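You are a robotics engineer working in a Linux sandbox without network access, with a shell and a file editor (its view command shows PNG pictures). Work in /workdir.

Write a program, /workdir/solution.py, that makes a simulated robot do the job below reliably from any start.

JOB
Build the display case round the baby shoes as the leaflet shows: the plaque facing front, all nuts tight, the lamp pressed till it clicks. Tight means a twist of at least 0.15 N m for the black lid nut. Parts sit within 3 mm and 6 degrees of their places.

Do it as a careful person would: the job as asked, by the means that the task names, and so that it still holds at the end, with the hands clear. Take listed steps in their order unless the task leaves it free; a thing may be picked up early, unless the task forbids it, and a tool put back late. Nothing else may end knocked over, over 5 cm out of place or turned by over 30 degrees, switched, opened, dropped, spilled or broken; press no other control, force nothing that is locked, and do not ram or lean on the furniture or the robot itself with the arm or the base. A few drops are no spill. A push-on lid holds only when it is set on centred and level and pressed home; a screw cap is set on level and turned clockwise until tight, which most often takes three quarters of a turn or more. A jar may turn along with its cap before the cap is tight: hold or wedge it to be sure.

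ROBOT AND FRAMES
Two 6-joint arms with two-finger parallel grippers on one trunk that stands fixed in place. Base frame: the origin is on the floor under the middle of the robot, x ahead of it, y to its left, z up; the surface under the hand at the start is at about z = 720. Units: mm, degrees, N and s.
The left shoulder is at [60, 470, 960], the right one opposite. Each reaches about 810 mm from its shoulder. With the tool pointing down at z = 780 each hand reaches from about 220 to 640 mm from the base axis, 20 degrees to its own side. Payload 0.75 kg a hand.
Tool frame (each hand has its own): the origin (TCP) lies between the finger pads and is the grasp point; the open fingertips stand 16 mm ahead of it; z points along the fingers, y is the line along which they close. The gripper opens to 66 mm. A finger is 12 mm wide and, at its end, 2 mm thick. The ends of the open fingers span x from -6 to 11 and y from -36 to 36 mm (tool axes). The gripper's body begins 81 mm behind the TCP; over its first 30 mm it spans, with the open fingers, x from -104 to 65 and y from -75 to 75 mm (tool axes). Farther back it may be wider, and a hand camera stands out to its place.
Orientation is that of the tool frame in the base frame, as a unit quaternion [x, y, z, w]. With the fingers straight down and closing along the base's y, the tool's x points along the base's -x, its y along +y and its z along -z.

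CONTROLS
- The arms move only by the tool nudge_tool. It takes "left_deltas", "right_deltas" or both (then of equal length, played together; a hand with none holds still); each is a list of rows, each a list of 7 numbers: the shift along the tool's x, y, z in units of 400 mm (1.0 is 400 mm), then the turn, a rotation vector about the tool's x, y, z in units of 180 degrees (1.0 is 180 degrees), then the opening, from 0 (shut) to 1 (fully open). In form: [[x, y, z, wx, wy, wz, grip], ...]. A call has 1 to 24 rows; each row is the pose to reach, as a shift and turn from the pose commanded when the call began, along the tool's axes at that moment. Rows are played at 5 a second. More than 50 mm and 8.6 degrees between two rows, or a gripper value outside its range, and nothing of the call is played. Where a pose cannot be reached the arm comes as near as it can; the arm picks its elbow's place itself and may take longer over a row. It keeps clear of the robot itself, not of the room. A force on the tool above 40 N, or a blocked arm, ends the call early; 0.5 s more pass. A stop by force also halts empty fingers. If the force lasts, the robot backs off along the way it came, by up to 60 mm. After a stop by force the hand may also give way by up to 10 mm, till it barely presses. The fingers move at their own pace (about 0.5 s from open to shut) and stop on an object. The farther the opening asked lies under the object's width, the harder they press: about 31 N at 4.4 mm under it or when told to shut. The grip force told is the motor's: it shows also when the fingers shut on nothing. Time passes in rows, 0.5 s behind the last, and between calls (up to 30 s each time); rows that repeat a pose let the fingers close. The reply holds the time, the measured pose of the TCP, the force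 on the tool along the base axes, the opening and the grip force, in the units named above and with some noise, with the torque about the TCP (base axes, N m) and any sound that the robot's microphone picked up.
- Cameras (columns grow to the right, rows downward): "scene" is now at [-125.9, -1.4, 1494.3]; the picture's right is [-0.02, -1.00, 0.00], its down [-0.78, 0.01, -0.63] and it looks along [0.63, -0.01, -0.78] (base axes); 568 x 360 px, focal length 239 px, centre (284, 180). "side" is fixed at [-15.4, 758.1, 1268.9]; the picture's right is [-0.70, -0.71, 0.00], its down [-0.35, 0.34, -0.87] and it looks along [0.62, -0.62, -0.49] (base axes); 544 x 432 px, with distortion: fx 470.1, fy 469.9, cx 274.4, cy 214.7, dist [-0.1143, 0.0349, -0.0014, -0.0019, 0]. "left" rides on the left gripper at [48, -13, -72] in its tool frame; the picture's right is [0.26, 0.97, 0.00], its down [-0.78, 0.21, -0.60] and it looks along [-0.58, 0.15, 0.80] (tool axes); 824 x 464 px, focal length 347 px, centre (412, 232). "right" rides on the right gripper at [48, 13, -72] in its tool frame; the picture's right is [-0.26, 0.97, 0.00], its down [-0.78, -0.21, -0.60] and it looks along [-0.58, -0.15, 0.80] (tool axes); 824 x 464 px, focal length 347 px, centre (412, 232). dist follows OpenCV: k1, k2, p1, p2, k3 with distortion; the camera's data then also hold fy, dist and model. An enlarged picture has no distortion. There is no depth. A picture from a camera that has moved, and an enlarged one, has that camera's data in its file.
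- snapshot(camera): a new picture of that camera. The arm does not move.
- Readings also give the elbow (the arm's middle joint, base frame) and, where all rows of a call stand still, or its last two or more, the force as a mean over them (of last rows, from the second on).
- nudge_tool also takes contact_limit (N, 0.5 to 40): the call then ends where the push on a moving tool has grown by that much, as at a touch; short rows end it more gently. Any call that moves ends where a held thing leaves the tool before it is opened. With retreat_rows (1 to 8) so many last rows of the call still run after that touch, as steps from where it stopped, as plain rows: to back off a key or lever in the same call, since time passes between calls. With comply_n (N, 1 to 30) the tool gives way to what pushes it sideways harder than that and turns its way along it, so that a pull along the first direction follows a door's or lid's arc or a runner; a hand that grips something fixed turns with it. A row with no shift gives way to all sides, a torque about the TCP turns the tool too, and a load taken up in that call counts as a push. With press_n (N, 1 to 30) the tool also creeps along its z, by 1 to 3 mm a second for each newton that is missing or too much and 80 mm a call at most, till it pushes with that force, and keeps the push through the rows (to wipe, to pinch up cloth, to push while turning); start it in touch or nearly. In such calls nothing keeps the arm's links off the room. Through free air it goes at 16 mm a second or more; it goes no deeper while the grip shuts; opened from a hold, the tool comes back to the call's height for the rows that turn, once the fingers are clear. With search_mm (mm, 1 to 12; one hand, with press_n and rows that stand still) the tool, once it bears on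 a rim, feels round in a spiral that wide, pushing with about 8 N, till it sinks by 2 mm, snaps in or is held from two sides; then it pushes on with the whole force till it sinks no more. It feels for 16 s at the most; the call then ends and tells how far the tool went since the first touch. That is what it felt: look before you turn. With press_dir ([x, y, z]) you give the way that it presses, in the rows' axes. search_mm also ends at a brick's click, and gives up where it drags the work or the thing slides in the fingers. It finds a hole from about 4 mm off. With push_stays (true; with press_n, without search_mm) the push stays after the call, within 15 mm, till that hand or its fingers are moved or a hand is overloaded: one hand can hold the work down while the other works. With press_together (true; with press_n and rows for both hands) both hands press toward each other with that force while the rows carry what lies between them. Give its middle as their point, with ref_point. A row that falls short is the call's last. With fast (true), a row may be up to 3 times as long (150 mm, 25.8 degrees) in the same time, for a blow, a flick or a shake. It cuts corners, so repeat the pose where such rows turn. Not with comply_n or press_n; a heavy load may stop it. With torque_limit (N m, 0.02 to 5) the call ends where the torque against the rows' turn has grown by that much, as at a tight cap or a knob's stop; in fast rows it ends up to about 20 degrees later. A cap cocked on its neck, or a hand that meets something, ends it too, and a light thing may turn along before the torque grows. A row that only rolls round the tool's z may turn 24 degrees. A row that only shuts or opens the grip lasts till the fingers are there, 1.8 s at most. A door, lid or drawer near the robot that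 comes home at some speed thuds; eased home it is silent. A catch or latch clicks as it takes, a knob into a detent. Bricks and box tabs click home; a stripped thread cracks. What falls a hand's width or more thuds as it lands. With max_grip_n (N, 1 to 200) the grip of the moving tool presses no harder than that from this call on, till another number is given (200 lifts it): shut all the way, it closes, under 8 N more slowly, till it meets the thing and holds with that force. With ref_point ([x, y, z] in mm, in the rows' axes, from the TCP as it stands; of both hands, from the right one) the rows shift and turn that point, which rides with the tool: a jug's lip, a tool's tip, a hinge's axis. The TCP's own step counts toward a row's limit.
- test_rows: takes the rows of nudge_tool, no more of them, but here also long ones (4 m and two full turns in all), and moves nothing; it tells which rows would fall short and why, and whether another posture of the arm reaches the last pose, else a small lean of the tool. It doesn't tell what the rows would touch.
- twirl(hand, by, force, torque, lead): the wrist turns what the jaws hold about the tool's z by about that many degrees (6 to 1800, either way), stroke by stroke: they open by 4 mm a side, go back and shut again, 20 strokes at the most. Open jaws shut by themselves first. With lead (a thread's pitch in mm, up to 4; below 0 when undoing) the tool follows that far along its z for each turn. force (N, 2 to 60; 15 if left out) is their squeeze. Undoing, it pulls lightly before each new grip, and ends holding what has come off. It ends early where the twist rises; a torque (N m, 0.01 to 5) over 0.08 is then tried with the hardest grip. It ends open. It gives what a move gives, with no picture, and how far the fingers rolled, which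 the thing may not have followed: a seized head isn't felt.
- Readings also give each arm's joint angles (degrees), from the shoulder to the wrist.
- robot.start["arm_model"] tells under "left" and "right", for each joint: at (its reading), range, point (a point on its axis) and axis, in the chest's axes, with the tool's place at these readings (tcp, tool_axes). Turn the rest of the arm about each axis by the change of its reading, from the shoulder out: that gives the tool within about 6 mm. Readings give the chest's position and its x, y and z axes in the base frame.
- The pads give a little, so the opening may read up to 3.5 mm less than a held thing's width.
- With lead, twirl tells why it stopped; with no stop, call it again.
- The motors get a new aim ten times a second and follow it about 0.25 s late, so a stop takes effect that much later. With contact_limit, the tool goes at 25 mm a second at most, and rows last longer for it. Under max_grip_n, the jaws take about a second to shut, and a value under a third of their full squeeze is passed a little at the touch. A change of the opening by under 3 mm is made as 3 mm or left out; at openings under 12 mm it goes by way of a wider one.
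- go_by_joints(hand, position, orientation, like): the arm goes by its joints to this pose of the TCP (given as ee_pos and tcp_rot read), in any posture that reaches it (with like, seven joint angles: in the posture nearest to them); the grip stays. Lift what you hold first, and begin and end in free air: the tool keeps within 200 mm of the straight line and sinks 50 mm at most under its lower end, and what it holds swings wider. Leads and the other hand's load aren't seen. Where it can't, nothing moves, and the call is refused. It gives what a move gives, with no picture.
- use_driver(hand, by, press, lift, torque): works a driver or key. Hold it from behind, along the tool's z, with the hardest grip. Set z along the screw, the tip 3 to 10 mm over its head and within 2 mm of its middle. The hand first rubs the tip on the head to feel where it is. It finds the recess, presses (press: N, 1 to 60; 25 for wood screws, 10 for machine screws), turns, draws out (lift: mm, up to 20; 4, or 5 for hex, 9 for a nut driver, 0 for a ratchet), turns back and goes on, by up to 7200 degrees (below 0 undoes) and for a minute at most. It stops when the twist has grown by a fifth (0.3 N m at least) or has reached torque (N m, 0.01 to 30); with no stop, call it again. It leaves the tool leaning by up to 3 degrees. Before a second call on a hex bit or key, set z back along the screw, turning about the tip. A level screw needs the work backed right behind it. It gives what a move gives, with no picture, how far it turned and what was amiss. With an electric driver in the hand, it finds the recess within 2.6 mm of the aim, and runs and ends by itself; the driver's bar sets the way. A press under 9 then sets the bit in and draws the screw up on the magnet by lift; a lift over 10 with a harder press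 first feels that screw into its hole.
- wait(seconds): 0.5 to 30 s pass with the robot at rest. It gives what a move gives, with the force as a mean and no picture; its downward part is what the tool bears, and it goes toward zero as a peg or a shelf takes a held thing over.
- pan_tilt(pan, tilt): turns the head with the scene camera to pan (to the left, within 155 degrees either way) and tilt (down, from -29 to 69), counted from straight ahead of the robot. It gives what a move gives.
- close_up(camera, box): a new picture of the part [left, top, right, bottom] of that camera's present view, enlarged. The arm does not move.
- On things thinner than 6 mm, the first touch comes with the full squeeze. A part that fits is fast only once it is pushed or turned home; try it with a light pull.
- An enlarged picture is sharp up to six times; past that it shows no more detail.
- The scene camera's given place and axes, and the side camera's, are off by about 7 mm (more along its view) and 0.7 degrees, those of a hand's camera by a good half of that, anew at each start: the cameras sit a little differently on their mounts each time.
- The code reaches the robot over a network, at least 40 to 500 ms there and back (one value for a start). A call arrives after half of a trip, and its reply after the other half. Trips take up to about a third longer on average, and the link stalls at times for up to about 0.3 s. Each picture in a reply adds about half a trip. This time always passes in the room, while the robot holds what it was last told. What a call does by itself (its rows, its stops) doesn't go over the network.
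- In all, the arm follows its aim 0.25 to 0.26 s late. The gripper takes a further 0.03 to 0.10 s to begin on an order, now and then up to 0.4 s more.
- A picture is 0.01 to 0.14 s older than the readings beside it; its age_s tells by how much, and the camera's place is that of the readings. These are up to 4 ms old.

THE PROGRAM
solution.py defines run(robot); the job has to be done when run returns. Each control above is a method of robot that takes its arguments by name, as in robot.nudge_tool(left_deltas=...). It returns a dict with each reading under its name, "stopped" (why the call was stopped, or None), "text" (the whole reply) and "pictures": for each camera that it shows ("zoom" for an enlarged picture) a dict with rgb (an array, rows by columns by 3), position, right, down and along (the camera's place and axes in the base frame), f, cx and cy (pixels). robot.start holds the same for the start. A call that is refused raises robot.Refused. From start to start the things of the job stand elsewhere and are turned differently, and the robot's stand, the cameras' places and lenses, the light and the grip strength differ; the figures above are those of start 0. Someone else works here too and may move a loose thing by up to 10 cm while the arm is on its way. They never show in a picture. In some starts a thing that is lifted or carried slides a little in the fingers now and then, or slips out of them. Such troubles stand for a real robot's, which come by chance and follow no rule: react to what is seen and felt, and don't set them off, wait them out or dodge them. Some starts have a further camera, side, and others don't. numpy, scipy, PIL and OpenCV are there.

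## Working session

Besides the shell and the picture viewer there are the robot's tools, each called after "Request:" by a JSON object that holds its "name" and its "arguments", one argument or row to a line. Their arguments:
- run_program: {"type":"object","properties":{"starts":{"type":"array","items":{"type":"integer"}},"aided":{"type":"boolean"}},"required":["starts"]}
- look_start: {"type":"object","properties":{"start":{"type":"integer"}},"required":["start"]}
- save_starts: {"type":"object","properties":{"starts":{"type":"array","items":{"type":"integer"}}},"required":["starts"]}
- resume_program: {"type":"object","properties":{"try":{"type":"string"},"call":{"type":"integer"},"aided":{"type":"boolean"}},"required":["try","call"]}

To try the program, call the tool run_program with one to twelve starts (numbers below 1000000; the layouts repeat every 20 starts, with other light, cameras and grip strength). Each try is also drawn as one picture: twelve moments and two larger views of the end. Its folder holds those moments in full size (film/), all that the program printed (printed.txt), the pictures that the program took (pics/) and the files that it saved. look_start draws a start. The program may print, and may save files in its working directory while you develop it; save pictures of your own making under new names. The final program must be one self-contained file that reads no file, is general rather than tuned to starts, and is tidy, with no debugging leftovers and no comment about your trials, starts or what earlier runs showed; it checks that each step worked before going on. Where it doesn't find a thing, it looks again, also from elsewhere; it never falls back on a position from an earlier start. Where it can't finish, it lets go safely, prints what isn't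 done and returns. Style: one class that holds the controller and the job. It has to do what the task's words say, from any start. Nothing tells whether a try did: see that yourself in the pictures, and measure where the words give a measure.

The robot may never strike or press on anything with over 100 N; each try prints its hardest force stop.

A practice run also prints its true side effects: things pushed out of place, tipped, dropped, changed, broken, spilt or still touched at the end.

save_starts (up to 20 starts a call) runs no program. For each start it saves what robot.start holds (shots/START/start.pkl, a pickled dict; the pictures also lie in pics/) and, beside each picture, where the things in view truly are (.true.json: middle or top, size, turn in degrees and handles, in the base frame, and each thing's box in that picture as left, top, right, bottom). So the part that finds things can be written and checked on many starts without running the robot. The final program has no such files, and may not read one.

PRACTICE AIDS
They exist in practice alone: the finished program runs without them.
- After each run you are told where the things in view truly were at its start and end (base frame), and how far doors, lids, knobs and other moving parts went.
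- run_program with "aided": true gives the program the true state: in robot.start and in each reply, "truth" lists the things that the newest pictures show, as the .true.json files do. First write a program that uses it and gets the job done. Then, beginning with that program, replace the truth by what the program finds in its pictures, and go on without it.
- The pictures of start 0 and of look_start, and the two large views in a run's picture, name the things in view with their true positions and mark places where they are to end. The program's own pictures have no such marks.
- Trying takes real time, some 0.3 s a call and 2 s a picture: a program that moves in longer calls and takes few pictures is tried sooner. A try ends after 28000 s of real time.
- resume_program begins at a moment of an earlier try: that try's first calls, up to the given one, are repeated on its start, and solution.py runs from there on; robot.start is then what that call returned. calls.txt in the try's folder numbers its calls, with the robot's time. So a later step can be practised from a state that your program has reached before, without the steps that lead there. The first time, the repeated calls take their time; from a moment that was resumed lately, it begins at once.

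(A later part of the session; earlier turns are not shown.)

```bash
cd /workdir && cat src/g_motion.py src/h_plan.py
```

```text
    # ------------------------------------------------------------ moving an arm

    def take_readings(self, arm, reply):
        read = frame(reply[arm.name + '_ee_pos'], Rotation.from_quat(reply[arm.name + '_tcp_rot']).as_matrix())
        joints = backward(arm.shoulder, read)
        if arm.joints is not None:
            kept = np.exp(-np.linalg.norm(joints - arm.joints) / 40)
            arm.tool.pose = nudged(shift(), kept * step_between(shift(), arm.tool.pose))
            self.doubt[arm.tool.slot] *= kept
            self.doubt[:, arm.tool.slot] *= kept
            self.loosen(arm.tool, POSTURE_ERROR * np.sqrt(1 - kept ** 2))
        arm.joints, arm.gap, arm.reply = joints, reply[arm.name + '_finger_gap'], reply
        for seat, axis, angle in zip(arm.seats, JOINT_AXES, joints):
            seat.turn = spin(axis, angle)

    def joints_for(self, arm, pose):
        """The joint readings at which the tool truly has this pose."""
        joints = backward(arm.shoulder, pose)
        for _ in range(3):
            true = np.eye(4)
            for seat, axis, angle in zip(arm.seats, JOINT_AXES, joints):
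                true = true @ seat.pose @ spin(axis, angle)
            joints = backward(arm.shoulder, forward(arm.shoulder, joints) @ inverse(true @ arm.seats[6].pose @ arm.tool.pose) @ pose)
        return joints

    def aim_for(self, arm, joints, sense, push=0.0):
        """The pose to command so that the joints, coming in this sense, rest at these angles and the tool pushes down (N)."""
        trim = (arm.trim[0] * (1 - sense) + arm.trim[1] * (1 + sense)) / 2
        aim = joints - sag(joints) + sense * FRICTION_BAND - trim
        if push:
            tip = apply(where(arm.tool), PAD)
            levers = [np.cross(pose[:3, :3] @ axis, tip - pose[:3, 3])[2] for (_, pose), axis in zip(chain(arm.tool), JOINT_AXES)]
            aim -= push * np.array(levers) / 1000 / STIFFNESS
        return forward(arm.shoulder, aim)

    def send(self, arm, aims, **options):
        """Plays commanded poses as rows."""
        rows = [(step_between(arm.command, aim) / [400, 400, 400, 180, 180, 180]).tolist() + [arm.opening / OPEN] for aim in aims]
        reply = self.robot.nudge_tool(**{arm.name + '_deltas': rows}, **options)
        self.take_readings(arm, reply)
        arm.command, arm.parked = aims[-1], False
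        self.clicks += any(line.startswith('heard') and ('snap' in line or 'click' in line) for line in reply['text'].splitlines())
        reply['stopped'] = reply['stopped'] or ('out of reach' if 'out of reach' in reply['text'] else None)
        if reply['stopped']:
            arm.command, arm.in_step = self.aim_for(arm, arm.joints, np.zeros(6)), False
        if arm.held is not None and arm.gap < least_gap(arm.held.kind):
            thing, arm.held = arm.held, None
            self.lose(thing)
            raise RuntimeError(f'the {thing.kind.name} slipped out of the fingers')
        return reply

    def follow(self, arm, poses, learn=True, **options):
        """Takes the tool through true poses, one for each row; in free air it learns from how far it ends off the last."""
        aims, joints = [arm.command], arm.joints
        for pose in poses:
            joints, before = self.joints_for(arm, pose), joints
            sense = np.clip((joints - before) / 0.04, -1, 1)
            last, step = aims[-1], step_between(aims[-1], self.aim_for(arm, joints, sense))
            pieces = int(max(np.linalg.norm(step[:3]) / 49, np.linalg.norm(step[3:]) / 8.4)) + 1
            aims += [nudged(last, step * (k + 1) / pieces) for k in range(pieces)]
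        for first in range(1, len(aims), STROKE_ROWS + 1):
            reply = self.send(arm, aims[first:first + STROKE_ROWS + 1], **options)
            if reply['stopped']:
                return reply
        if learn and arm.in_step and np.abs(arm.joints - joints).max() < 2.5:
            arm.trim = np.clip(arm.trim + 0.6 * (arm.joints - joints) * np.array([3 - sense, 3 + sense]) / 4, -2, 2)
        return reply

    def line(self, start, end, pace):
        """Poses along a straight line, slower towards its end."""
        step = step_between(start, end)
        count = int(max(np.linalg.norm(step[:3]) / pace, np.linalg.norm(step[3:]) / 7)) + 2
        shares = np.minimum(np.arange(1, count + 1) / (count - 0.7), 1)
        return [nudged(start, step * share) for share in shares]

    def move(self, arm, *goals, pace=30.0, **options):
        poses = [where(arm.tool)]
        for goal in goals:
            poses += self.line(poses[-1], goal, pace)
        return self.follow(arm, poses[1:], **options)

    def miss(self, arm, goal):
        return step_between(goal, where(arm.tool))

    def jump(self, arm, pose):
        """Goes by the joints, after which the commanded pose is known again."""
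        arm.trim = np.zeros((2, 6))
        aim = self.aim_for(arm, self.joints_for(arm, pose), np.zeros(6))
        self.take_readings(arm, self.robot.go_by_joints(hand=arm.name, position=aim[:3, 3].tolist(),
                                                        orientation=Rotation.from_matrix(aim[:3, :3]).as_quat().tolist()))
        arm.command, arm.in_step = aim, True

    def set_opening(self, arm, opening, **options):
        arm.opening = float(np.clip(opening, 0, OPEN))
        return self.send(arm, [arm.command] * 2, **options)

    def load_solids(self, arm):
        """The gripper and what it holds, in the tool's frame."""
        load = NOTHING if arm.held is None else apply(arm.grip.pose @ arm.held.pose, arm.held.kind.solids)
        return np.vstack([hand_solids(max(arm.gap, arm.opening), -arm.side), load])

    def within_reach(self, arm, pose):
        """The pose, drawn towards the shoulder as far as it has to be."""
        wrist = wrist_of(pose) - where(arm.seats[0])[:3, 3]
        share = np.sqrt(max(REACH ** 2 - wrist[2] ** 2, 0)) / np.linalg.norm(wrist[:2])
        return shift(*(wrist[:2] * min(share - 1, 0))) @ pose

    def swing(self, arm, start, end):
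        """Poses along a straight line, on which the tool turns the way that its joints allow."""
        first, last = backward(arm.shoulder, start), backward(arm.shoulder, end)
        turn = last - first
        angle = max(np.linalg.norm(step_between(start, end)[3:]), abs(turn[5] - turn[0]))
        count = int(max(np.linalg.norm(end[:3, 3] - start[:3, 3]) / 36, angle / 7.5)) + 1
        return [self.within_reach(arm, frame(start[:3, 3] + (end[:3, 3] - start[:3, 3]) * share,
                                             forward(arm.shoulder, first + turn * share)[:3, :3]))
                for share in np.arange(1, count + 1) / count]

    def leaned(self, arm, poses):
        """Tool poses, leaned about the pads towards the shoulder as far as it takes to reach them, but by 10 degrees at most."""
        shoulder, pads = where(arm.seats[0])[:3, 3], poses[..., :3, 3] + poses[..., :3, :3] @ PAD
        out, up = wrist_of(poses) - shoulder, wrist_of(poses) - pads
        angles = np.clip((np.linalg.norm(out, axis=-1, keepdims=True) - REACH + 2) / 180, 0, 10 * DEG)
        turns, leaned = Rotation.from_rotvec(unit(np.cross(out, up)) * angles).as_matrix(), poses.copy()
        leaned[..., :3, :3] = turns @ poses[..., :3, :3]
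        leaned[..., :3, 3] = pads - leaned[..., :3, :3] @ PAD
        return leaned

    def travel(self, arm, goal):
        """Goes to a pose in free air, over the things on the table where they are in the way."""
        solids, obstacles = self.load_solids(arm), self.obstacles(arm.held)
        start, goal = where(arm.tool), self.within_reach(arm, goal)
        room = min(18, *(clearance(apply(pose, solids), obstacles, 25) - 1 for pose in (start, goal)))
        for rise in range(0, 220, 20):
            level = min(start[2, 3], goal[2, 3]) + rise
            ends = [self.within_reach(arm, shift(z=max(level - pose[2, 3], 0)) @ pose) for pose in (start, goal)]
            across = self.swing(arm, *ends)
            if all(clearance(apply(pose, solids), obstacles, 25) > max(room, 2) for pose in across):
                break
        poses = self.line(start, ends[0], 30) if ends[0][2, 3] > start[2, 3] + 1 else []
        if not arm.in_step:
            if poses:
                self.follow(arm, poses)
            self.jump(arm, ends[0])
            poses = []
        arm.trim *= 0.7
        reply = self.follow(arm, poses + across + self.line(ends[1], goal, 30))
        if reply['stopped'] == 'out of reach' and np.linalg.norm(self.miss(arm, goal)[:3]) < 60:
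            self.jump(arm, goal)
        elif reply['stopped']:
            raise RuntimeError(f'the {arm.name} arm was stopped on its way: {reply["stopped"]}')
        if arm.held is not None:
            self.loosen(arm.grip, [0.4, 0, 0.4, 0, 1, 0])

    def park(self, arm):
        pose = shift(300, 520 * arm.side, 1020) @ DOWN
        if self.base is None:
            self.jump(arm, pose)
        elif not arm.parked:
            self.travel(arm, pose)
        arm.parked, arm.watched = True, []

    def other(self, arm):
        return self.arms[arm is self.arms[0]]

    def make_way(self, arm):
        """Parks the other arm, so that this one can work."""
        arm.watched = []
        self.park(self.other(arm))

    # ------------------------------------------------------------ choosing hand and grasp

    def strain(self, arm, poses):
        """What speaks against these tool poses: infinite out of the arm's range, more near its end or an earlier failure."""
        shoulder = where(arm.seats[0])[:3, 3]
        flat = poses.reshape(-1, 4, 4)
        joints, stretch = backward(shoulder, flat), np.linalg.norm(wrist_of(flat) - shoulder, axis=1)
        spare = np.minimum(joints - JOINT_RANGES[:, 0], JOINT_RANGES[:, 1] - joints).min(1)
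        cost = np.clip((stretch - REACH + 30) / 30, 0, None) ** 2 * 0.6 + np.clip(1 - spare / 12, 0, None) + np.abs(joints[:, 5]) / 600
        for failed in arm.shunned:
            cost += 2.5 * ((np.linalg.norm(flat[:, :3, 3] - failed[:3, 3], axis=1) < 25)
                           & (np.sum(flat[:, :3, :3] * failed[:3, :3], (1, 2)) > 1 + 2 * np.cos(25 * DEG)))
        return np.where((stretch < REACH) & (spare > 0), cost, np.inf).reshape(poses.shape[:-2])

    def crowding(self, arm, poses, opening, obstacles, own=NOTHING):
        """What speaks against the gripper at these poses; own is a thing that only the fingers may come near.

        The arm keeps clear of the trunk by its readings, so there the pose as it would be read counts too.
        """
        hand, fingers, body = hand_solids(opening, -arm.side), np.inf, np.inf
        for pose in poses:
            solids = apply(pose, hand)
            fingers = min(fingers, clearance(solids[:4], obstacles))
            body = min(body, clearance(solids[4:], np.vstack([obstacles, own])))
            if solids[..., 0].min() < TRUNK[..., 0].max() + 50:
                body = min(body, clearance(apply(forward(arm.shoulder, self.joints_for(arm, pose)), hand), TRUNK))
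            if fingers < 0.8 or body < 4:
                return np.inf
        return max(0, 1 - fingers / 7) * 1.5 + (1 - body / 15)

    def taking(self, arm, thing):
        """The hand's ways to take a thing where it stands: the strain of each grasp, and a function for its crowding."""
        sort, obstacles, at = thing.kind, self.obstacles(thing), where(thing)
        grasps, costs = grasps_of(sort)
        picks, own = self.leaned(arm, at @ grasps) if sort.pane or at[2, 2] < 0.5 else at @ grasps, apply(at, sort.solids)
        leans = np.linalg.norm(picks[:, :3, 2] - (at @ grasps)[:, :3, 2], axis=1) / DEG

        @functools.cache
        def crowding(index):
            poses = [picks[index], picks[index] @ shift(z=-35)]
            return min((self.crowding(arm, poses, opening, obstacles, own) + cost, opening)
                       for opening, cost in ((min(sort.width + 20, OPEN), 0), (sort.width + 11, 0.7)))

        return costs + awkwardness(picks) + leans + np.maximum(self.strain(arm, picks), self.strain(arm, shift(z=25) @ picks)), crowding

    def setting(self, arm, thing, spot):
        """The same for setting it down at a place, for each grasp and seat."""
        grasps, costs = grasps_of(thing.kind)
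        sets, obstacles = (where(self.base) @ spot.seats) @ grasps[:, None], self.obstacles(thing)
        known = {}

        def crowding(index, seat):
            pose = sets[index, seat]
            key = tuple(pose.round(2).ravel())
            if key not in known:
                known[key] = self.crowding(arm, [pose, pose @ shift(z=-30)], thing.kind.width + 6, obstacles)
            return known[key]

        strain = np.maximum(self.strain(arm, sets), self.strain(arm, shift(z=spot.depth + 12) @ sets))
        return costs[:, None] + awkwardness(sets) + strain, crowding

    def direct_plan(self, arm, thing, spot, limit):
        """The best way for one hand to bring a thing to a place, if it costs less than limit."""
        (take, at_take), (put, at_put), best = self.taking(arm, thing), self.setting(arm, thing, spot), None
        least = take + put.min(1)
        for index in np.argsort(least):
            if least[index] >= limit:
                break
            for seat in np.argsort(put[index]):
                cost = take[index] + at_take(index)[0] + put[index, seat]
                if cost >= limit:
                    break
                cost += at_put(index, seat)
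                if cost < limit:
                    limit, best = cost, Record(cost=cost, thing=thing, arm=arm, grasp=grasps_of(thing.kind)[0][index],
                                               opening=at_take(index)[1], spot=spot, seat=spot.seats[seat], passing=None)
        return best

    def passing_plan(self, giver, taker, thing, spot, limit):
        """The best way to take a thing with one hand and pass it to the other."""
        (take, at_take), (put, at_put) = self.taking(giver, thing), self.setting(taker, thing, spot)
        grasps, width = grasps_of(thing.kind)[0], thing.kind.width
        if min(take) + put.min() + 2 >= limit:
            return None
        take = np.array([cost + at_take(index)[0] if cost < limit else np.inf for index, cost in enumerate(take)])
        for index, seat in np.argwhere(put < limit):
            put[index, seat] += at_put(index, seat)
        bodies = grasps[:, :3, 3] - 110 * grasps[:, :3, 2]
        total = np.where(np.linalg.norm(bodies[:, None] - bodies, axis=2) > 125, take[:, None] + put.min(1) + 2, np.inf)
        middle = frame(-np.mean(thing.kind.holds, 0))
        meetings = np.array([shift(x, y, 905) @ spin(Z, yaw) @ spin(Y, pitch) @ middle for x in (330, 380) for y in (-70, 0, 70)
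                             for yaw in (-110, -90, -70, 70, 90, 110) for pitch in (-20, 0, 20)])
        for first, second in zip(*np.unravel_index(np.argsort(total, axis=None)[:6000], total.shape)):
            if total[first, second] >= limit:
                break
            giving, taking = ([apply(grasps[index] @ shift(z=-back), hand_solids(min(width + 20, OPEN), -arm.side)) for back in (0, 40)]
                              for index, arm in ((first, giver), (second, taker)))
            if clearance(giving[0], np.vstack(taking)) > 12 and clearance(giving[1], taking[0]) > 12:
                strain = sum(self.strain(arm, meetings @ grasps[index] @ shift(z=-back))
                             for index, arm in ((first, giver), (second, taker)) for back in (0, 60))
                strain += np.abs(meetings[:, 2, 0])
                if np.isfinite(strain.min()):
                    passing = Record(arm=taker, grasp=grasps[second], meeting=meetings[strain.argmin()])
                    return Record(cost=total[first, second], thing=thing, arm=giver, grasp=grasps[first], opening=at_take(first)[1],
                                  spot=spot, seat=spot.seats[put[second].argmin()], passing=passing)
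        return None

    def free_spots(self, thing):
        """Level places with room for a thing and the fingers: on the mat and, for a small thing, on the base or the lid."""
        size, base, obstacles = np.ptp(thing.kind.solids, axis=(0, 1)), where(self.base), self.obstacles(thing)
        spots = [(where(self.mat) @ shift(x, y) @ spin(Z, -90), 48) for x in range(-120, 121, 24) for y in range(-384, 385, 24)]
        if thing.kind.tumbles and self.placed(LID):
            spots += [(base @ shift(x, y, ROOF), 40) for x in (-22, 22) for y in (-62, 62)]
        if thing.kind.tumbles and not self.placed(POST):
            spots += [(base @ shift(x, -104), 10) for x in (-10, 10, 30)]
        return [pose for pose, margin in spots if clearance(apply(pose, block((*size[:2] + margin, 10), low=3)), obstacles) > 0]

    def resting_place(self, sort, pose, *mouths):
        pose = inverse(where(self.base)) @ pose
        return place(sort, *pose[:3, 3], yaw_of(pose), *mouths)

    def relay_plan(self, giver, taker, thing, spot, limit):
        """The best way to set a thing down where the other hand can fetch it."""
        if self.taking(giver, thing)[0].min() + self.setting(taker, thing, spot)[0].min() + 2.5 >= limit:
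            return None
        poses = sorted(self.free_spots(thing), key=lambda pose: max(np.linalg.norm(pose[:3, 3] - arm.shoulder) for arm in self.arms))
        home, best = thing.pose, None
        near, far = poses[:3] + poses[4:9:2], poses[12::8]
        for pose, yaw in itertools.product(near + far, range(0, thing.kind.period or 1, 30)):
            if best is not None and any(pose is other for other in far):
                break
            thing.pose = pose @ spin(Z, yaw)
            onward = self.direct_plan(taker, thing, spot, limit - 2.5)
            thing.pose = home
            if onward is not None:
                first = self.direct_plan(giver, thing, self.resting_place(thing.kind, pose @ spin(Z, yaw)), limit - 2.5 - onward.cost)
                if first is not None:
                    first.cost += 2.5 + onward.cost
                    limit, best = first.cost, first
        return best

    def plan(self, things, spot):
        """The best way to get one of these things to a place, or None. Either end of a lying post may become its top."""
        ways, best = [(self.direct_plan, [arm]) for arm in self.arms], None
        ways += [(self.passing_plan, arms) for arms in itertools.permutations(self.arms) if not spot.kind.tumbles]
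        ways += [(self.relay_plan, arms) for arms in itertools.product(self.arms, repeat=2) if spot.kind.tumbles or spot.kind.topples]
        for (planner, arms), thing in itertools.product(ways, things):
            home, either_way = thing.pose, thing.kind is POST and thing.pose[2, 2] < 0.5
            for thing.pose in (home, home @ shift(z=POST.height) @ spin(Y, 180)) if either_way else (home,):
                if found := planner(*arms, thing, spot, 25.0 if best is None else best.cost):
                    best, found.pose = found, thing.pose
            thing.pose = home
        if best is not None:
            best.thing.pose = best.pose
        return best

    def walled_in(self, thing):
        """Whether no hand could take a loose thing once the case stands."""
        self.stands.append(apply(where(self.base), CASE))
        ways = [self.taking(arm, thing) for arm in self.arms]
        self.stands.pop()
        return not any(np.isfinite(crowding(index)[0]) for costs, crowding in ways for index in np.flatnonzero(np.isfinite(costs)))

    def escape_plan(self, thing):
        """The best way to move a thing to a free spot well away from the base."""
        case, best = apply(where(self.base), CASE), None
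        poses = [pose for pose in self.free_spots(thing) if pose[0, 3] > 250 and clearance(apply(pose, thing.kind.solids), case, 45) >= 45]
        for pose, arm in itertools.product(sorted(poses, key=lambda pose: np.linalg.norm(pose[:2, 3] - case.mean(1)[0, :2]))[:8], self.arms):
            best = self.direct_plan(arm, thing, self.resting_place(thing.kind, pose), 25.0 if best is None else best.cost) or best
        return best

    def turning_plan(self, spot):
        """The hand, and its grasps round a nut from first to last, for a long clockwise stroke with little tilt."""
        at, obstacles, best = where(self.base) @ spot.seats[0], self.obstacles(spot.thing), None
        for tilt, arm in itertools.product(sorted(range(-50, 51, 5), key=abs), self.arms):
            if best is not None and best.worth > 7.5 * STROKE_ROWS - 1.5 * abs(tilt):
                break
            grasps = np.array([grasp_at((0, 0, 8.5), turn, tilt) for turn in np.arange(0, -360, -7.5)])
            poses = at @ grasps
            costs = np.maximum(self.strain(arm, poses), self.strain(arm, shift(z=20) @ poses))
            for index in np.flatnonzero(np.isfinite(costs)):
                costs[index] += self.crowding(arm, [poses[index]], NUT.width + 12, obstacles)
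            rolls = backward(arm.shoulder, poses)[:, 5]
            for first in np.flatnonzero(np.isfinite(costs)):
                run = (first + np.arange(STROKE_ROWS + 1)) % len(poses)
                run = run[np.cumprod(np.isfinite(costs[run]) & (np.abs(np.diff(rolls[run], prepend=rolls[first])) < 30)) > 0]
                worth = 7.5 * (len(run) - 1) - 1.5 * abs(tilt) - 10 * costs[run].mean()
                if len(run) > 3 and (best is None or worth > best.worth):
                    best = Record(worth=worth, arm=arm, grasps=grasps[run])
        return best

    def vantage(self, arms, points, sides, worker=None):
        """The hand and pose from which these points are best seen, as nearly as may be from one of these sides, or None.

        It keeps away from the arm worker and from the room under it.
        """
        obstacles, best, limit = self.obstacles(), None, 12.0
        busy = NOTHING if worker is None else self.arm_solids(worker, True)
        screens = np.vstack([self.obstacles(worker and worker.held, opaque=True), busy])
        busy = np.vstack([busy - depth * Z for depth in (0, 55, 110)])
        options = np.array(list(itertools.product(range(0, 360, 15), range(-15, 61, 15), (230, 290, 350))))
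        for arm in arms:
            lens, ray = arm.camera.pose[:3, 3], arm.camera.pose[:3, :3] @ unit([0, -0.3, 1])
            poses = np.array([frame(points.mean(0)) @ spin(Z, yaw) @ spin(Y, -tilt) @ DOWN @ frame(-lens - distance * ray)
                              for yaw, tilt, distance in options])
            costs = self.strain(arm, poses) + options[:, 2] / 200 + 6 * (1 + np.min(poses[:, :3, :3] @ ray @ unit(sides).T, 1))
            if worker is not None:
                costs[(wrist_of(poses)[:, 1] - wrist_of(where(worker.tool))[1]) * arm.side < 80] = np.inf
            for index in np.argsort(costs):
                if costs[index] >= limit:
                    break
                hand, eye = apply(poses[index], hand_solids(OPEN, -arm.side)), apply(poses[index], lens)
                cost = costs[index] + 4 * hidden(points - eye, screens - eye).mean()
                if cost < limit and clearance(hand, obstacles, 30) >= 30 and clearance(hand, busy, 45) >= 45:
                    limit, best = cost, Record(arm=arm, pose=poses[index])
        return best
```

```bash
cd /workdir && cat src/i_skills.py src/z_run.txt
```

```text
    # ------------------------------------------------------------ taking things

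    def calibrate(self, arm):
        """Measures the arm against the base, and the camera against the fingers."""
        fingers = node(arm.tool, shift(), kind=kind('fingers', finger_edges(OPEN), [NOTHING], 360, good=0.7))
        toward = unit(np.r_[where(self.base)[:2, 3] - arm.shoulder[:2], 0])
        heading, seen, views = np.arctan2(toward[1], toward[0]) / DEG, 0, []
        self.make_way(arm)
        for back, height, yaw, tilt, arm.opening in ((170, 190, 0, 0, OPEN), (90, 150, 50, -5, 40), (20, 170, 150, -25, 24),
                                                     (110, 150, -55, 10, OPEN)):
            turn = spin(Z, heading + yaw * arm.side) @ spin(Y, -tilt) @ DOWN
            self.travel(arm, frame(where(self.base)[:3, 3] - back * toward + height * Z) @ turn)
            views.append((self.snapshot(arm.camera), finger_edges(arm.gap)))
            seen += self.see_case(views[-1][0])
        views.sort(key=lambda entry: -self.sight(entry[0], fingers, entry[1]).match)
        if sum(self.observe(view, fingers, model=model) for view, model in views) == 0 or seen < 2:
            raise RuntimeError(f'the {arm.name} hand does not see its fingers and the base')

    def settle(self, arm, goal):
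        for _ in range(3):
            if np.linalg.norm(self.miss(arm, goal)[:3]) > 2:
                self.follow(arm, [goal])

    def reach_for(self, arm, thing, grasp, opening, distances):
        """Brings the open fingers round a thing, looking at it from these distances on the way; tells whether it was there.

        A clear pane may not show edge on, so that is left to the fingers to tell.
        """
        def goal(distance):
            return self.within_reach(arm, self.leaned(arm, where(thing) @ grasp) @ shift(z=-distance))

        arm.opening, self.intent = OPEN if thing.parent is None else opening, (arm, goal(0))
        self.travel(arm, goal(distances[0]))
        for distance in distances[1:] + (7,):
            if not self.look(arm, thing)[0] and thing.parent is None and not (thing.kind.pane and thing.kind.clear):
                return False
            arm.opening = opening
            self.move(arm, goal(distance), pace=16)
        self.move(arm, goal(0), pace=8)
        self.settle(arm, goal(0))
        if np.linalg.norm(self.miss(arm, goal(0))[:3]) > 4.5:
            raise RuntimeError(f'the fingers do not get round the {thing.kind.name}')
        return True

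    def squeeze(self, arm, sort):
        """Shuts the fingers; tells whether such a thing is between them."""
        self.set_opening(arm, 0)
        return least_gap(sort) < arm.gap < sort.width * 1.45 + 3

    def attach(self, arm, thing, grasp):
        """Takes a thing to be held by the shut fingers, which have drawn it to their middle."""
        off = step_between(shift(), frame(-PAD) @ inverse(where(arm.tool)) @ where(thing) @ grasp @ frame(PAD))
        slopes = self.slopes(arm.tool, thing)[0]
        lengthwise = np.abs(grasp[0, :3]) * np.sqrt(slopes @ self.doubt @ slopes) * thing.kind.pane
        self.note('  closed off', off, 'gap', arm.gap, 'force', arm.reply[arm.name + '_grip_force'], lengthwise)
        thing.parent, thing.pose, arm.held = arm.grip, frame(-PAD) @ inverse(grasp), thing
        arm.grip.pose = nudged(frame(PAD), off * [1, 0, 1, 0, 1, 0])
        self.admit(thing, np.zeros(6))
        self.admit(arm.grip, [*np.maximum([1.0, 0.4, 1.0], lengthwise), 1.0, 2.0, 1.0 if thing.kind.period else 0.1])

    def pick(self, plan):
        arm, thing = plan.arm, plan.thing
        above = thing.kind.height - plan.grasp[2, 3] + 28
        self.make_way(arm)
        if not (self.reach_for(arm, thing, plan.grasp, plan.opening, (above + 45, above)) and self.squeeze(arm, thing.kind)):
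            self.mirages.append((thing.kind.name, where(thing)[:3, 3]))
            self.lose(thing)
            raise RuntimeError(f'the {thing.kind.name} is not where it was')
        thing.home = where(thing)
        self.attach(arm, thing, plan.grasp)
        self.move(arm, self.within_reach(arm, shift(z=35) @ where(arm.tool)), pace=10)
        self.look(arm, thing)

    def withdraw(self, arm, distance):
        """Opens the fingers where they press on something, and draws them back."""
        if arm.opening < arm.gap - 1.5:
            self.set_opening(arm, arm.gap + 10)
        self.move(arm, self.within_reach(arm, where(arm.tool) @ shift(z=-distance)), pace=16, learn=False)

    def pass_on(self, giver, passing):
        taker, thing = passing.arm, giver.held
        self.travel(giver, passing.meeting @ self.in_hand(giver))
        self.study(giver, thing)
        self.reach_for(taker, thing, passing.grasp, min(thing.kind.width + 20, OPEN), (60, 35))
        if not self.squeeze(taker, thing.kind):
            raise RuntimeError(f'the {taker.name} hand missed the {thing.kind.name}')
        self.attach(taker, thing, passing.grasp)
        giver.held = None
        self.set_opening(giver, min(thing.kind.width + 20, OPEN))
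        self.withdraw(giver, 60)
        self.make_way(taker)
        self.look(taker, thing)

    # ------------------------------------------------------------ putting things in

    def in_hand(self, arm):
        """The tool's pose in the frame of the thing that it holds."""
        return inverse(arm.grip.pose @ arm.held.pose)

    def carrying(self, arm, pose):
        """The tool's pose when the thing that it holds has this pose in the base's frame."""
        return where(self.base) @ pose @ self.in_hand(arm)

    def on_base(self, thing):
        return inverse(where(self.base)) @ where(thing)

    def offset(self, thing, seat):
        """The step from a seat to where the thing's middle is, in the base's axes."""
        middle = frame(seat[:3, 3] + thing.kind.height / 2 * Z)
        return step_between(middle, self.on_base(thing) @ inverse(seat) @ middle)

    def guided(self, spot, seat):
        """The seat, moved as far as the parts that form its opening lie off their own."""
        if not spot.guides:
            return seat
        level = seat[2, 3] + spot.depth
        meant = np.array([np.r_[guide.seats[0, :2, 3], level] for guide in spot.guides])
        found = np.array([apply(self.on_base(guide.thing), Z * (level - guide.seats[0, 2, 3])) for guide in spot.guides])
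        turn = np.cross(unit(meant[0] - meant[-1]), unit(found[0] - found[-1]))[2]
        return shift(*(found - meant).mean(0)[:2]) @ seat @ frame(turn=Z * turn)

    def touched(self, arm):
        """Allows for what may have given way at a touch."""
        self.loosen(self.base, [0.3, 0.3, 0, 0, 0, 0.15])
        self.loosen(arm.grip, [0.15, 0, 0.15, 0.1, 1.8 if arm.held.kind.pane else 0.6, 0.1])
        for guide in self.other(arm).watched[1:]:
            self.loosen(guide, [0.1, 0.1, 0.1, 0.15, 0.15, 0.6])

    def watch(self, arm, guides):
        """Turns the other hand's camera on the face of the held pane, which its own hand sees only edge on."""
        other, pane = self.other(arm), arm.held
        half = pane.kind.solids[..., 0].max()
        points = apply(where(pane), list(itertools.product((-half, half), (0,), (-84, -54, -24, 16))))
        stand = self.vantage([other], points, [side * where(pane)[:3, 1] + Z / 2 for side in (1, -1)], arm)
        self.note('  watch', stand and (apply(inverse(where(pane)) @ stand.pose, other.camera.pose[:3, 3]), stand.pose[:3, 3]))
        if stand is not None:
            other.opening = OPEN
            self.travel(other, stand.pose)
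            self.look(other, pane)
            other.watched = [pane] + guides

    def feel_in(self, arm, up, down, feet, spread, pivot=(0, 0, 0)):
        """Lowers the held thing from the pose up to the pose down until its feet go in; tells whether they did.

        Each try is made where the opening most likely lies, given where the feet have met its rim so far. spread is the
        doubt about the opening, as a shift along the thing's x and y and a turn about the pivot.
        """
        thing, feet = arm.held, np.array(feet, float)
        about = up @ frame(pivot)
        draws = np.random.default_rng(0).normal(size=(300, 3)) * spread * np.repeat([1, 2], 150)[:, None]
        guesses = [about @ shift(x, y) @ spin(Z, yaw) @ inverse(about) for x, y, yaw in np.vstack([np.zeros(3), draws])]
        openings = np.array([apply(guess @ down, feet)[:, :2] for guess in guesses])
        near = np.exp(-np.linalg.norm(openings[:, None] - openings, axis=3).max(2) ** 2 / thing.kind.play ** 2 / 2)
        odds, sunk = np.ones(len(guesses)), apply(down, feet)[:, 2].mean() + 2.6
        for attempt in range(12):
            aside = guesses[(near @ odds).argmax() if attempt else 0]
            self.follow(arm, [self.carrying(arm, shift(z=2.5) @ aside @ up)], learn=attempt == 0)
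            self.follow(arm, [self.carrying(arm, aside @ up)])
            self.follow(arm, self.line(self.carrying(arm, aside @ up), self.carrying(arm, aside @ down), 3), learn=False)
            self.touched(arm)
            if thing.kind.pane or attempt % 4 == 3:
                self.study(arm, thing)
            landed = apply(self.on_base(thing), feet)
            self.note('  hop', attempt, 'aim', (apply(aside @ down, feet) - apply(down, feet))[0, :2], 'landed', (landed - apply(down, feet)).ravel(), 'F', arm.reply[arm.name + '_force'], 'grip', step_between(frame(PAD), arm.grip.pose))
            if landed[:, 2].mean() < sunk:
                return True
            odds *= 1 - 0.85 * np.exp(-(np.linalg.norm(openings - landed[:, :2], axis=2).max(1) / thing.kind.play) ** 4)
        return False

    def feel_in_level(self, arm, seat, mouth):
        feet = arm.held.kind.feet
        yaw = 0.5 / np.abs(feet).max() / DEG if len(feet) > 1 else 0
        return self.feel_in(arm, shift(z=mouth + 2) @ seat, shift(z=mouth - 4.5) @ seat, feet, [0.5, 0.5, yaw])

    def feel_in_by_ends(self, arm, seat, mouth):
        """Puts one corner of a pane into its groove, holds it in there and lowers the other."""
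        half = arm.held.kind.solids[..., 0].max()

        def leaning(end, along, height, rise):
            return seat @ shift(end * half + end * along, 0, mouth + height) @ spin(Y, end * rise / (2 * half) / DEG) @ shift(-end * half)

        end = min((1, -1), key=lambda end: self.strain(arm, self.carrying(arm, leaning(end, 0, 4, 10))))
        first, second = (end * half, 0, 0), (-end * half, 0, 0)
        return (self.feel_in(arm, leaning(end, -1.0, 2, 10), leaning(end, -1.0, -5, 10), [first], [0.3, 0.6, 0])
                and self.feel_in(arm, leaning(end, 1.0, -6, 8.5), leaning(end, 1.0, -6, 0), [second], [0, 0, 0.35 / half / DEG], first))

    def lower(self, arm, seat, height, floor):
        """Lowers the held thing in steps to this height over its seat, or onto the floor; tells whether it came along."""
        thing, now = arm.held, self.offset(arm.held, seat)[2]
        for goal in np.linspace(now, height, int(np.ceil(max(now - height, 1) / 14)) + 1)[1:]:
            for push in (0, 5):
                self.move(arm, self.carrying(arm, shift(z=goal - push) @ seat), pace=6, learn=False)
                self.touched(arm)
                if thing.kind.pane or push:
                    self.study(arm, thing)
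                self.note('  lower', goal - push, self.offset(thing, seat), 'F', arm.reply[arm.name + '_force'])
                if self.offset(thing, seat)[2] < max(goal + 3.5, floor + 2.5):
                    break
            else:
                return False
        return True

    def hover(self, arm, spot, seat, height):
        """Holds the thing this high over its seat and measures it there."""
        self.move(arm, self.within_reach(arm, self.carrying(arm, shift(z=height) @ seat)), pace=8)
        self.study(arm, *[guide.thing for guide in spot.guides], arm.held)

    def insert(self, arm, spot, seat):
        """Brings the held thing down into its seat."""
        thing, guides = arm.held, [guide.thing for guide in spot.guides]
        by_ends, self.intent = len(guides) == 2, (arm, self.carrying(arm, seat))
        self.travel(arm, self.carrying(arm, shift(z=spot.depth + 30) @ seat))
        self.study(arm, *guides, thing)
        if by_ends:
            self.watch(arm, guides)
        self.hover(arm, spot, seat, spot.depth + (16 if by_ends else 10))
        if not spot.mouths and not self.lower(arm, seat, -2.5, 1):
            raise RuntimeError(f'something is in the way of the {thing.kind.name}')
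        for mouth, height in zip(spot.mouths, [mouth + 5 for mouth in spot.mouths[1:]] + [spot.rest - 2.5]):
            for attempt in range(4):
                if attempt or by_ends or mouth < spot.depth:
                    self.hover(arm, spot, seat, mouth + 8)
                feel_in = self.feel_in_by_ends if by_ends else self.feel_in_level
                if feel_in(arm, self.guided(spot, seat), mouth) and self.lower(arm, seat, height, spot.rest):
                    break
                if not by_ends and abs(self.offset(thing, seat)[2] - mouth) < 4:
                    mouth = self.offset(thing, seat)[2]
            else:
                self.move(arm, self.within_reach(arm, self.carrying(arm, shift(z=spot.depth + 15) @ seat)), pace=8)
                raise RuntimeError(f'the {thing.kind.name} does not go in')
        self.note('seated', self.offset(thing, seat))

    def release(self, arm):
        """Takes the push off the held thing, lets it go, draws back and looks where it stays."""
        self.send(arm, [self.aim_for(arm, arm.joints, np.zeros(6))] * 2)
        thing, depth, arm.held = arm.held, arm.held.kind.height - self.in_hand(arm)[2, 3], None
        thing.parent, thing.pose = self.base, self.on_base(thing)
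        self.admit(thing, [1, 1, 1, 1, 1, 1.5])
        self.withdraw(arm, depth + 36)
        self.set_opening(arm, max(arm.opening, 40))
        self.loosen(self.base, [0.5, 0.5, 0, 0, 0, 0.3])
        return self.study(arm, thing)[0]

    def sits(self, thing, spot):
        """Whether a thing lies in its place."""
        off = min((self.offset(thing, seat) for seat in spot.seats), key=lambda off: abs(off[5]))
        self.note('released', off)
        return np.hypot(*off[:2]) < 3.5 and off[2] < spot.rest + 3 and np.hypot(*off[3:5]) < 6 and (abs(off[5]) < 6 or not spot.kind.period)

    def level(self, thing, seat):
        """Takes a released thing to lie flat at the height of this seat."""
        thing.pose = shift(*thing.pose[:2, 3], seat[2, 3]) @ spin(Z, yaw_of(thing.pose))
        self.admit(thing, [1, 1, 0.3, 0.2, 0.2, 1])

    def leave_loose(self, thing):
        thing.parent, thing.pose = None, where(thing)
        self.admit(thing, [1.5, 1.5, 0.7, 0.7, 0.7, 2])

    def set_aside(self, arm):
        """Puts the held thing back in its stand, or else on the nearest free spot."""
        thing, sort, obstacles = arm.held, arm.held.kind, self.obstacles(arm.held)
        poses = sorted(self.free_spots(thing), key=lambda pose: np.linalg.norm(pose[:3, 3] - where(thing)[:3, 3]))
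        spots = [self.resting_place(sort, thing.home, sort.stand_solids[..., 2].max())] if len(sort.stand_solids) else []
        spots += [self.resting_place(sort, pose @ spin(Z, turn)) for pose in poses for turn in (0, 180)]
        options = ((spot, seat) for spot in spots for seat in spot.seats for tool in [self.carrying(arm, seat)]
                   if self.strain(arm, np.array([tool, shift(z=30) @ tool])).max() < 2
                   and self.crowding(arm, [tool], sort.width + 8, obstacles) < np.inf)
        for spot, seat in itertools.islice(options, 3):
            try:
                self.insert(arm, spot, seat)
                break
            except RuntimeError:
                if arm.held is None:
                    raise
        else:
            self.lower(arm, self.on_base(thing), -200, -200)
        self.release(arm)
        self.leave_loose(thing)

    # ------------------------------------------------------------ the job

    def loose_things(self, *sorts):
        """The things of these kinds that are not built in yet, after a look for those that are lost or may have slid."""
        def loose():
            return [thing for thing in self.things if thing.parent is None and any(thing.kind is sort for sort in sorts)]

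        if not loose() or not all(thing.sought for thing in self.lost):
            self.search()
        for thing in loose():
            thing.askew = thing.askew and not self.still_there(thing)
        return loose()

    def carry(self, plan):
        """Takes a thing to the plan's place and lets it go there."""
        arm, thing = plan.arm, plan.thing
        self.pick(plan)
        if plan.passing is not None:
            self.pass_on(arm, plan.passing)
            arm = plan.passing.arm
        self.insert(arm, plan.spot, plan.seat)
        if not self.release(arm) and not self.still_there(thing):
            self.lose(thing)
            raise RuntimeError(f'the {thing.kind.name} is gone from where it was put')

    def park_thing(self, plan):
        self.carry(plan)
        self.level(plan.thing, plan.seat)
        self.leave_loose(plan.thing)

    def clear_site(self):
        """Moves the small parts that the case would wall in."""
        for thing in self.loose_things(NUT, LAMP):
            if self.walled_in(thing) and (plan := self.escape_plan(thing)):
                self.note('ESCAPE', plan.arm.name, plan.cost, plan.seat[:3, 3])
                self.park_thing(plan)

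    def fill(self, spot):
        """Brings a part to its place, by way of a resting place or the other hand where it has to."""
        for _ in range(4):
            things = self.loose_things(spot.kind)
            plan = self.plan(things, spot)
            if plan is None:
                for thing in things:
                    self.lose(thing)
                break
            if plan.spot is not spot:
                self.park_thing(plan)
                continue
            self.carry(plan)
            if not self.sits(plan.thing, spot):
                self.leave_loose(plan.thing)
                raise RuntimeError(f'the {spot.kind.name} does not sit in its place')
            if spot.kind is LID:
                self.level(plan.thing, plan.seat)
            spot.thing = plan.thing
            return
        raise RuntimeError(f'no {spot.kind.name} is found within reach')

    def tighten(self, spot):
        """Screws a nut down in long strokes until it resists, and then in short ones until the twist stays high."""
        nut, plan = spot.thing, self.turning_plan(spot)
        if plan is None:
            raise RuntimeError('no hand can turn the nut')
        arm, grasps, opening = plan.arm, plan.grasps, NUT.width + 12
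        self.note('TURN', arm.name, 'tilt', -np.degrees(np.arcsin(np.hypot(*grasps[0][:2, 2]))), 'rows', len(grasps) - 1)
        self.make_way(arm)
        stroke, resists, twists = None, False, []
        while spot.turned < 3000:
            nut.pose = shift(z=spot.rest) @ spot.seats[0]
            self.admit(nut, [0.3, 0.3, 0.7, 0.2, 0.2, 0])
            if stroke is None:
                self.reach_for(arm, nut, grasps[0], opening, (45, 25))
            else:
                self.follow(arm, list(where(nut) @ stroke[-2::-1]))
                self.look(arm, nut)
                self.settle(arm, where(nut) @ grasps[0])
            if not self.squeeze(arm, NUT):
                raise RuntimeError('the fingers missed the nut')
            stroke, before = grasps[:4] if resists else grasps, where(arm.tool)
            reply = self.follow(arm, list(where(nut) @ stroke[1:]), learn=False, torque_limit=1.0 if resists else 0.2)
            angle, twist = max((30 - yaw_of(where(arm.tool) @ inverse(before))) % 360 - 30, 1), reply[arm.name + '_torque'][2]
            self.note('  stroke', angle, spot.turned, 'z', self.offset(nut, spot.seats[0]), 'gap', arm.gap, arm.reply[arm.name + '_force'], arm.reply[arm.name + '_torque'], reply['stopped'])
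            spot.turned, spot.rest = spot.turned + max(angle, 30), max(spot.rest - angle / 360, 0)
            twists = twists + [twist] if resists else []
            resists = 'torque' in (reply['stopped'] or '') or twist > (0.13 if resists else 0.19)
            tight = resists and len(twists) >= (2 if spot.rest < 0.7 else 8) and np.mean(twists[-2:]) > (0.18 if len(twists) < 8 else 0.13)
            self.loosen(self.base, [0.2, 0.2, 0, 0, 0, 0.15])
            self.set_opening(arm, opening)
            if tight or reply['stopped']:
                stroke = None
                self.withdraw(arm, 40)
                self.loosen(self.base, [1.5, 1.5, 0, 0, 0, 0.7])
                self.study(arm, nut)
            if tight:
                return
        raise RuntimeError('the nut does not get tight')

    def press(self, spot):
        """Presses the lamp with the shut fingertips, harder each time, until its click has been heard."""
        lamp = spot.thing
        touches = np.array([shift(z=LAMP.height) @ spin(Z, turn) @ spin(Y, -tilt) @ DOWN @ shift(-PAD[0], 0, -16)
                            for turn in range(0, 360, 15) for tilt in range(-45, 1, 5)])
        poses = frame(where(lamp)[:3, 3]) @ touches
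        costs = np.array([np.maximum(self.strain(arm, poses), self.strain(arm, shift(z=25) @ poses)) for arm in self.arms])
        side, index = np.unravel_index(np.argmin(costs + 8 * (1 + touches[:, 2, 2])), costs.shape)
        arm = self.arms[side]

        def touch(height):
            return frame(where(lamp)[:3, 3] + height * Z) @ touches[index]

        self.make_way(arm)
        arm.opening, self.intent = 0, (arm, touch(0))
        self.travel(arm, touch(25))
        self.study(arm, lamp)
        self.move(arm, touch(4), touch(0), pace=5)
        for push in (8, 14, 20, 26, 32):
            self.send(arm, [self.aim_for(arm, self.joints_for(arm, touch(-2)), np.eye(6)[1], push)] * 3)
            self.note('  press', push, self.miss(arm, touch(0)), arm.reply[arm.name + '_force'], 'clicks', self.clicks)
            if self.clicks and push >= 20:
                break
        self.move(arm, touch(35), pace=6, learn=False)
        if not self.clicks:
            raise RuntimeError('the lamp does not click')

    def free_hands(self):
        """Draws the empty hands back, and sets down what a hand holds."""
        for arm in self.arms:
            if arm.held is None and not arm.parked:
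                self.withdraw(arm, 45)
        for arm in self.arms:
            if arm.held is not None:
                self.make_way(arm)
                self.set_aside(arm)

    def persist(self, work, *arguments, tries=8):
        """Does a piece of work; after a setback it begins again, and shuns the pose that it was making for."""
        for attempt in range(tries):
            try:
                self.intent = None
                if attempt:
                    self.free_hands()
                return work(*arguments)
            except (RuntimeError, self.robot.Refused) as error:
                setback = error
                print(f'Setback: {setback}.')
                self.note('SETBACK', setback)
                self.loosen(self.base, [2, 2, 0, 0, 0, 1])
                if self.intent is not None:
                    self.intent[0].shunned.append(self.intent[1])
        raise RuntimeError(setback)

    def complete(self, spot):
        """Fills a place and fastens its part; a part that has come off since an earlier attempt is fetched anew."""
        if spot.thing is not None and not self.still_there(spot.thing):
            self.lose(spot.thing)
            spot.thing = None
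        if spot.thing is None:
            self.clicks, spot.turned, spot.rest = 0, 0.0, spot.proud
            self.fill(spot)
        if spot.kind is NUT:
            self.tighten(spot)
        if spot.kind is LAMP:
            self.press(spot)
        spot.done = True

    def stand_clear(self):
        self.free_hands()
        for arm in self.arms:
            self.park(arm)

    def build(self):
        spots = [spot for step in self.steps for spot in step]
        try:
            self.survey()
            for arm in self.arms:
                self.persist(self.calibrate, arm, tries=2)
            self.persist(self.clear_site)
            for spot in spots:
                self.persist(self.complete, spot)
        except (RuntimeError, self.robot.Refused) as error:
            print(f'Giving up: {error}.')
        try:
            self.persist(self.stand_clear, tries=3)
        except RuntimeError:
            print('The hands could not be drawn clear.')
        undone = [spot.kind.name for spot in spots if not spot.done]
        print('Not done: ' + ', '.join(undone) + '.' if undone else 'The display case is built.')


def run(robot):
    DisplayCase(robot).build()
```

```bash
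cd /workdir && grep -nE "SETBACK|PLAN|found|TURN|released|DROP|ESCAPE" runs/021_start264/log.txt | tail -22 | cut -c1-200; echo; grep -nE "SETBACK|PLAN|found|TURN|released|DROP|ESCAPE" runs/021_start272/log.txt | sed -n '19,70p' | cut -c1-200; cat dev/r1.py
```

```text
81:[83 t113] PLAN plaque [-36. -71.  -8.] right tilt 5.0 hold [-10.    0.   21.5] cost 0.76  
101:[109 t140] released [ 0.3  0.5 -0.1  0.  -0.4 -0.4]
102:[109 t140] PLAN cube [ 28. -71.  -8.] right tilt 10.0 hold [ 0.  0. 18.] cost 1.42  
122:[134 t166] released [-0.1  0.4  0.   0.1  0.3 -1. ]
123:[134 t166] PLAN post [  70.  -105.    -5.2] left tilt -35.0 hold [ 0.   0.  57.8] cost 2.06  
162:[175 t208] released [ 0.1 -0.6 -0.8  0.1 -0.2  0. ]
163:[175 t208] PLAN post [ 70.  105.   -5.2] left tilt -15.0 hold [ 0.   0.  56.5] cost 0.88  
171:[186 t226] DROP post [448.8 123.6 772.4] [0.6 0.  0.8]
172:[187 t227] SETBACK dropped on purpose
178:[202 t253] found post [ 90.7  52.1 -11.6] [ 1.   0.2 -0. ] left 0.58 63.42
179:[202 t253] PLAN post [ 70.  105.   -5.2] left tilt -35.0 hold [ 0.   0.  57.8] cost 2.57  
216:[240 t293] released [ 0.1 -0.3 -0.7  0.   0.1  0.1]
217:[240 t293] PLAN post [ -70.  -105.    -5.2] right tilt -30.0 hold [ 0.   0.  72.5] cost 2.05  
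254:[279 t337] released [ 0.2 -0.5 -2.9 -0.   0.1 -0.2]
255:[279 t337] SETBACK no post is found within reach
262:[294 t371] found post [168.5  65.  -11.5] [-1.  -0.1  0. ] left 0.63 54.94
263:[294 t371] SETBACK no post is found within reach
304:[361 t527] SETBACK no post is found within reach
345:[428 t682] SETBACK no post is found within reach
379:[470 t776] found post [-102.3  207.   -22. ] [ 0. -0.  1.] left 0.66 42.54
380:[470 t776] PLAN post [-70.  105.   -5.2] left tilt 0.0 hold [ 0.  0. 55.] cost 0.14  
383:[472 t778] SETBACK the post is not where it was

36:[30 t51] PLAN shoe [32. 26. -3.] right tilt -45.0 hold [42.  0. 17.] cost 5.74 pass 
68:[75 t107] released [ 1.6 -0.5 -0.2 -0.9 -0.9 -0. ]
69:[75 t107] PLAN shoe [-32.  26.  -3.] right tilt -25.0 hold [30.   0.  16.3] cost 5.95  
90:[104 t139] released [-0.2 -1.   0.3 -0.2  0.3 -0.4]
91:[104 t139] PLAN plaque [-36. -71.  -8.] right tilt -10.0 hold [10.  0. 22.] cost 2.69  
111:[129 t164] released [-0.4 -0.1  0.2  0.1 -0.3 -0.2]
112:[129 t164] PLAN cube [ 28. -71.  -8.] right tilt -30.0 hold [ 0.   0.  19.5] cost 3.46  
129:[155 t194] released [ 0.8 -0.2 -0.2 -0.1 -0.4 -0.2]
130:[155 t194] PLAN post [  70.  -105.    -5.2] left tilt -35.0 hold [ 0.   0.  57.8] cost 2.3  
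138:[167 t214] DROP post [553.5 155.5 772.5] [0.  0.6 0.8]
139:[168 t215] SETBACK dropped on purpose
141:[177 t220] found post [111.4  75.1 -11.9] [-0.2  1.   0. ] scene 0.69 75.53
142:[177 t220] PLAN post [  70.  -105.    -5.2] left tilt -35.0 hold [ 0.   0.  72.8] cost 2.74  
176:[217 t276] released [ 0.   0.1 -0.6  0.1 -0.1 -0. ]
177:[217 t276] PLAN post [ 70.  105.   -5.2] left tilt -30.0 hold [ 0.   0.  72.5] cost 2.58  
213:[258 t332] released [ 0.2  0.7 -0.8 -0.   0.4  0.1]
214:[258 t332] PLAN post [ -70.  -105.    -5.2] left tilt 35.0 hold [ 0.   0.  57.8] cost 5.64  
247:[296 t376] released [ 0.  -0.7  0.5 -0.1 -0.1 -0. ]
248:[296 t376] SETBACK no post is found within reach
250:[305 t391] found post [  99.  -104.   -21.9] [-0. -0.  1.] scene 0.77 27.17
251:[305 t391] PLAN post [-70.  105.   -5.2] left tilt 40.0 hold [ 0.   0.  57.9] cost 4.46  
255:[307 t400] SETBACK the post is not where it was
280:[339 t474] found post [111.4  76.2 -12.2] [-0.2  1.   0. ] left 0.68 78.31
281:[339 t474] PLAN post [-70.  105.   -5.2] left tilt -55.0 hold [ 0.   0.  58.1] cost 4.65  
328:[378 t520] released [-0.4 -0.4  0.   0.1  0.1  0.3]
329:[378 t520] PLAN green panel [70.  0.  0.] right tilt -25.0 hold [-45.    0.   59.3] cost 6.03 pass 
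487:[461 t590] released [-0.6  0.6  0.2 -0.  -0.1  0.2]
488:[461 t590] PLAN short pane [  0. 105.   0.] right tilt -35.0 hold [-45.    0.   59.8] cost 4.93 pass 
647:[541 t660] released [-0.3 -0.1 -2.2 -0.4 -0.3  0. ]
648:[541 t660] PLAN short pane [   0. -105.    0.] right tilt -5.0 hold [-15.    0.   57.5] cost 1.32  
800:[615 t721] released [-0.2  2.   1.9 -2.9  0.   0.1]
801:[615 t721] PLAN long pane [-70.   0.   0.] right tilt -25.0 hold [ 0.   0.  59.3] cost 1.32  
979:[688 t779] released [-1.2 -0.2  0.9 -0.2  0.9  0.2]
980:[688 t779] PLAN lid [ 0.   0.  76.5] left tilt 0.0 hold [ 0.   0.  12.5] cost 0.05  
1005:[715 t810] released [-0.3  0.1  0.1 -0.  -0.   0.4]
1006:[715 t810] PLAN nut [  70.  -105.    81.5] left tilt -25.0 hold [0.  0.  9.8] cost 3.24  
1031:[741 t841] released [ 0.1 -0.2  3.6 -0.2  0.5 -0. ]
1032:[741 t841] TURN right tilt -35.0 rows 15
1135:[824 t994] PLAN nut [ 70.  105.   81.5] left tilt 0.0 hold [0.  0.  7.5] cost 2.12  
1166:[850 t1022] released [0.4 0.5 3.2 0.2 0.5 0.2]
1167:[850 t1022] TURN left tilt -0.0 rows 20
1233:[936 t1176] PLAN nut [ -70.  -105.    81.5] left tilt 0.0 hold [0.  0.  7.5] cost 2.29  
1259:[961 t1202] released [-0.5 -0.1  4.1  0.2 -0.1  0. ]
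1260:[961 t1202] TURN right tilt -0.0 rows 20
1343:[1039 t1364] PLAN nut [-70.  105.   81.5] left tilt 0.0 hold [0.  0.  7.5] cost 2.13  
1369:[1071 t1397] released [-0.1  0.4  4.2  0.   0.2  0. ]
1370:[1071 t1397] TURN left tilt -0.0 rows 20
1440:[1146 t1551] PLAN lamp [ 0.   0.  81.5] left tilt -30.0 hold [ 0.   0.  19.5] cost 1.81  
1446:[1156 t1563] DROP lamp [329.4 485.6 774.4] [-0.8  0.   0.6]
1447:[1157 t1564] SETBACK dropped on purpose
1449:[1167 t1569] found lamp [-104.5  391.4  -25.5] [-0. -0.  1.] scene 0.95 69.51
1450:[1167 t1569] PLAN lamp [ 0.   0.  81.5] left tilt 0.0 hold [ 0.  0. 17.] cost 1.15  
DROPS={
 264:[('post',2,-35,Y,0,(-40,0)),('nut',2,-60,Y,10,(30,0))],
 272:[('post',1,35,Y,0,(-40,0)),('lamp',1,-50,Y,10,(0,20))],
 266:[('short pane',1,0,Y,-10,(0,12)),('shoe',2,20,X,30,(0,0))],
}
def run(robot):
    Dev.drops=DROPS.get(int(os.getcwd().split('start')[-1]) if 'start' in os.getcwd() else 0,())
    attempt(Dev(robot))
```

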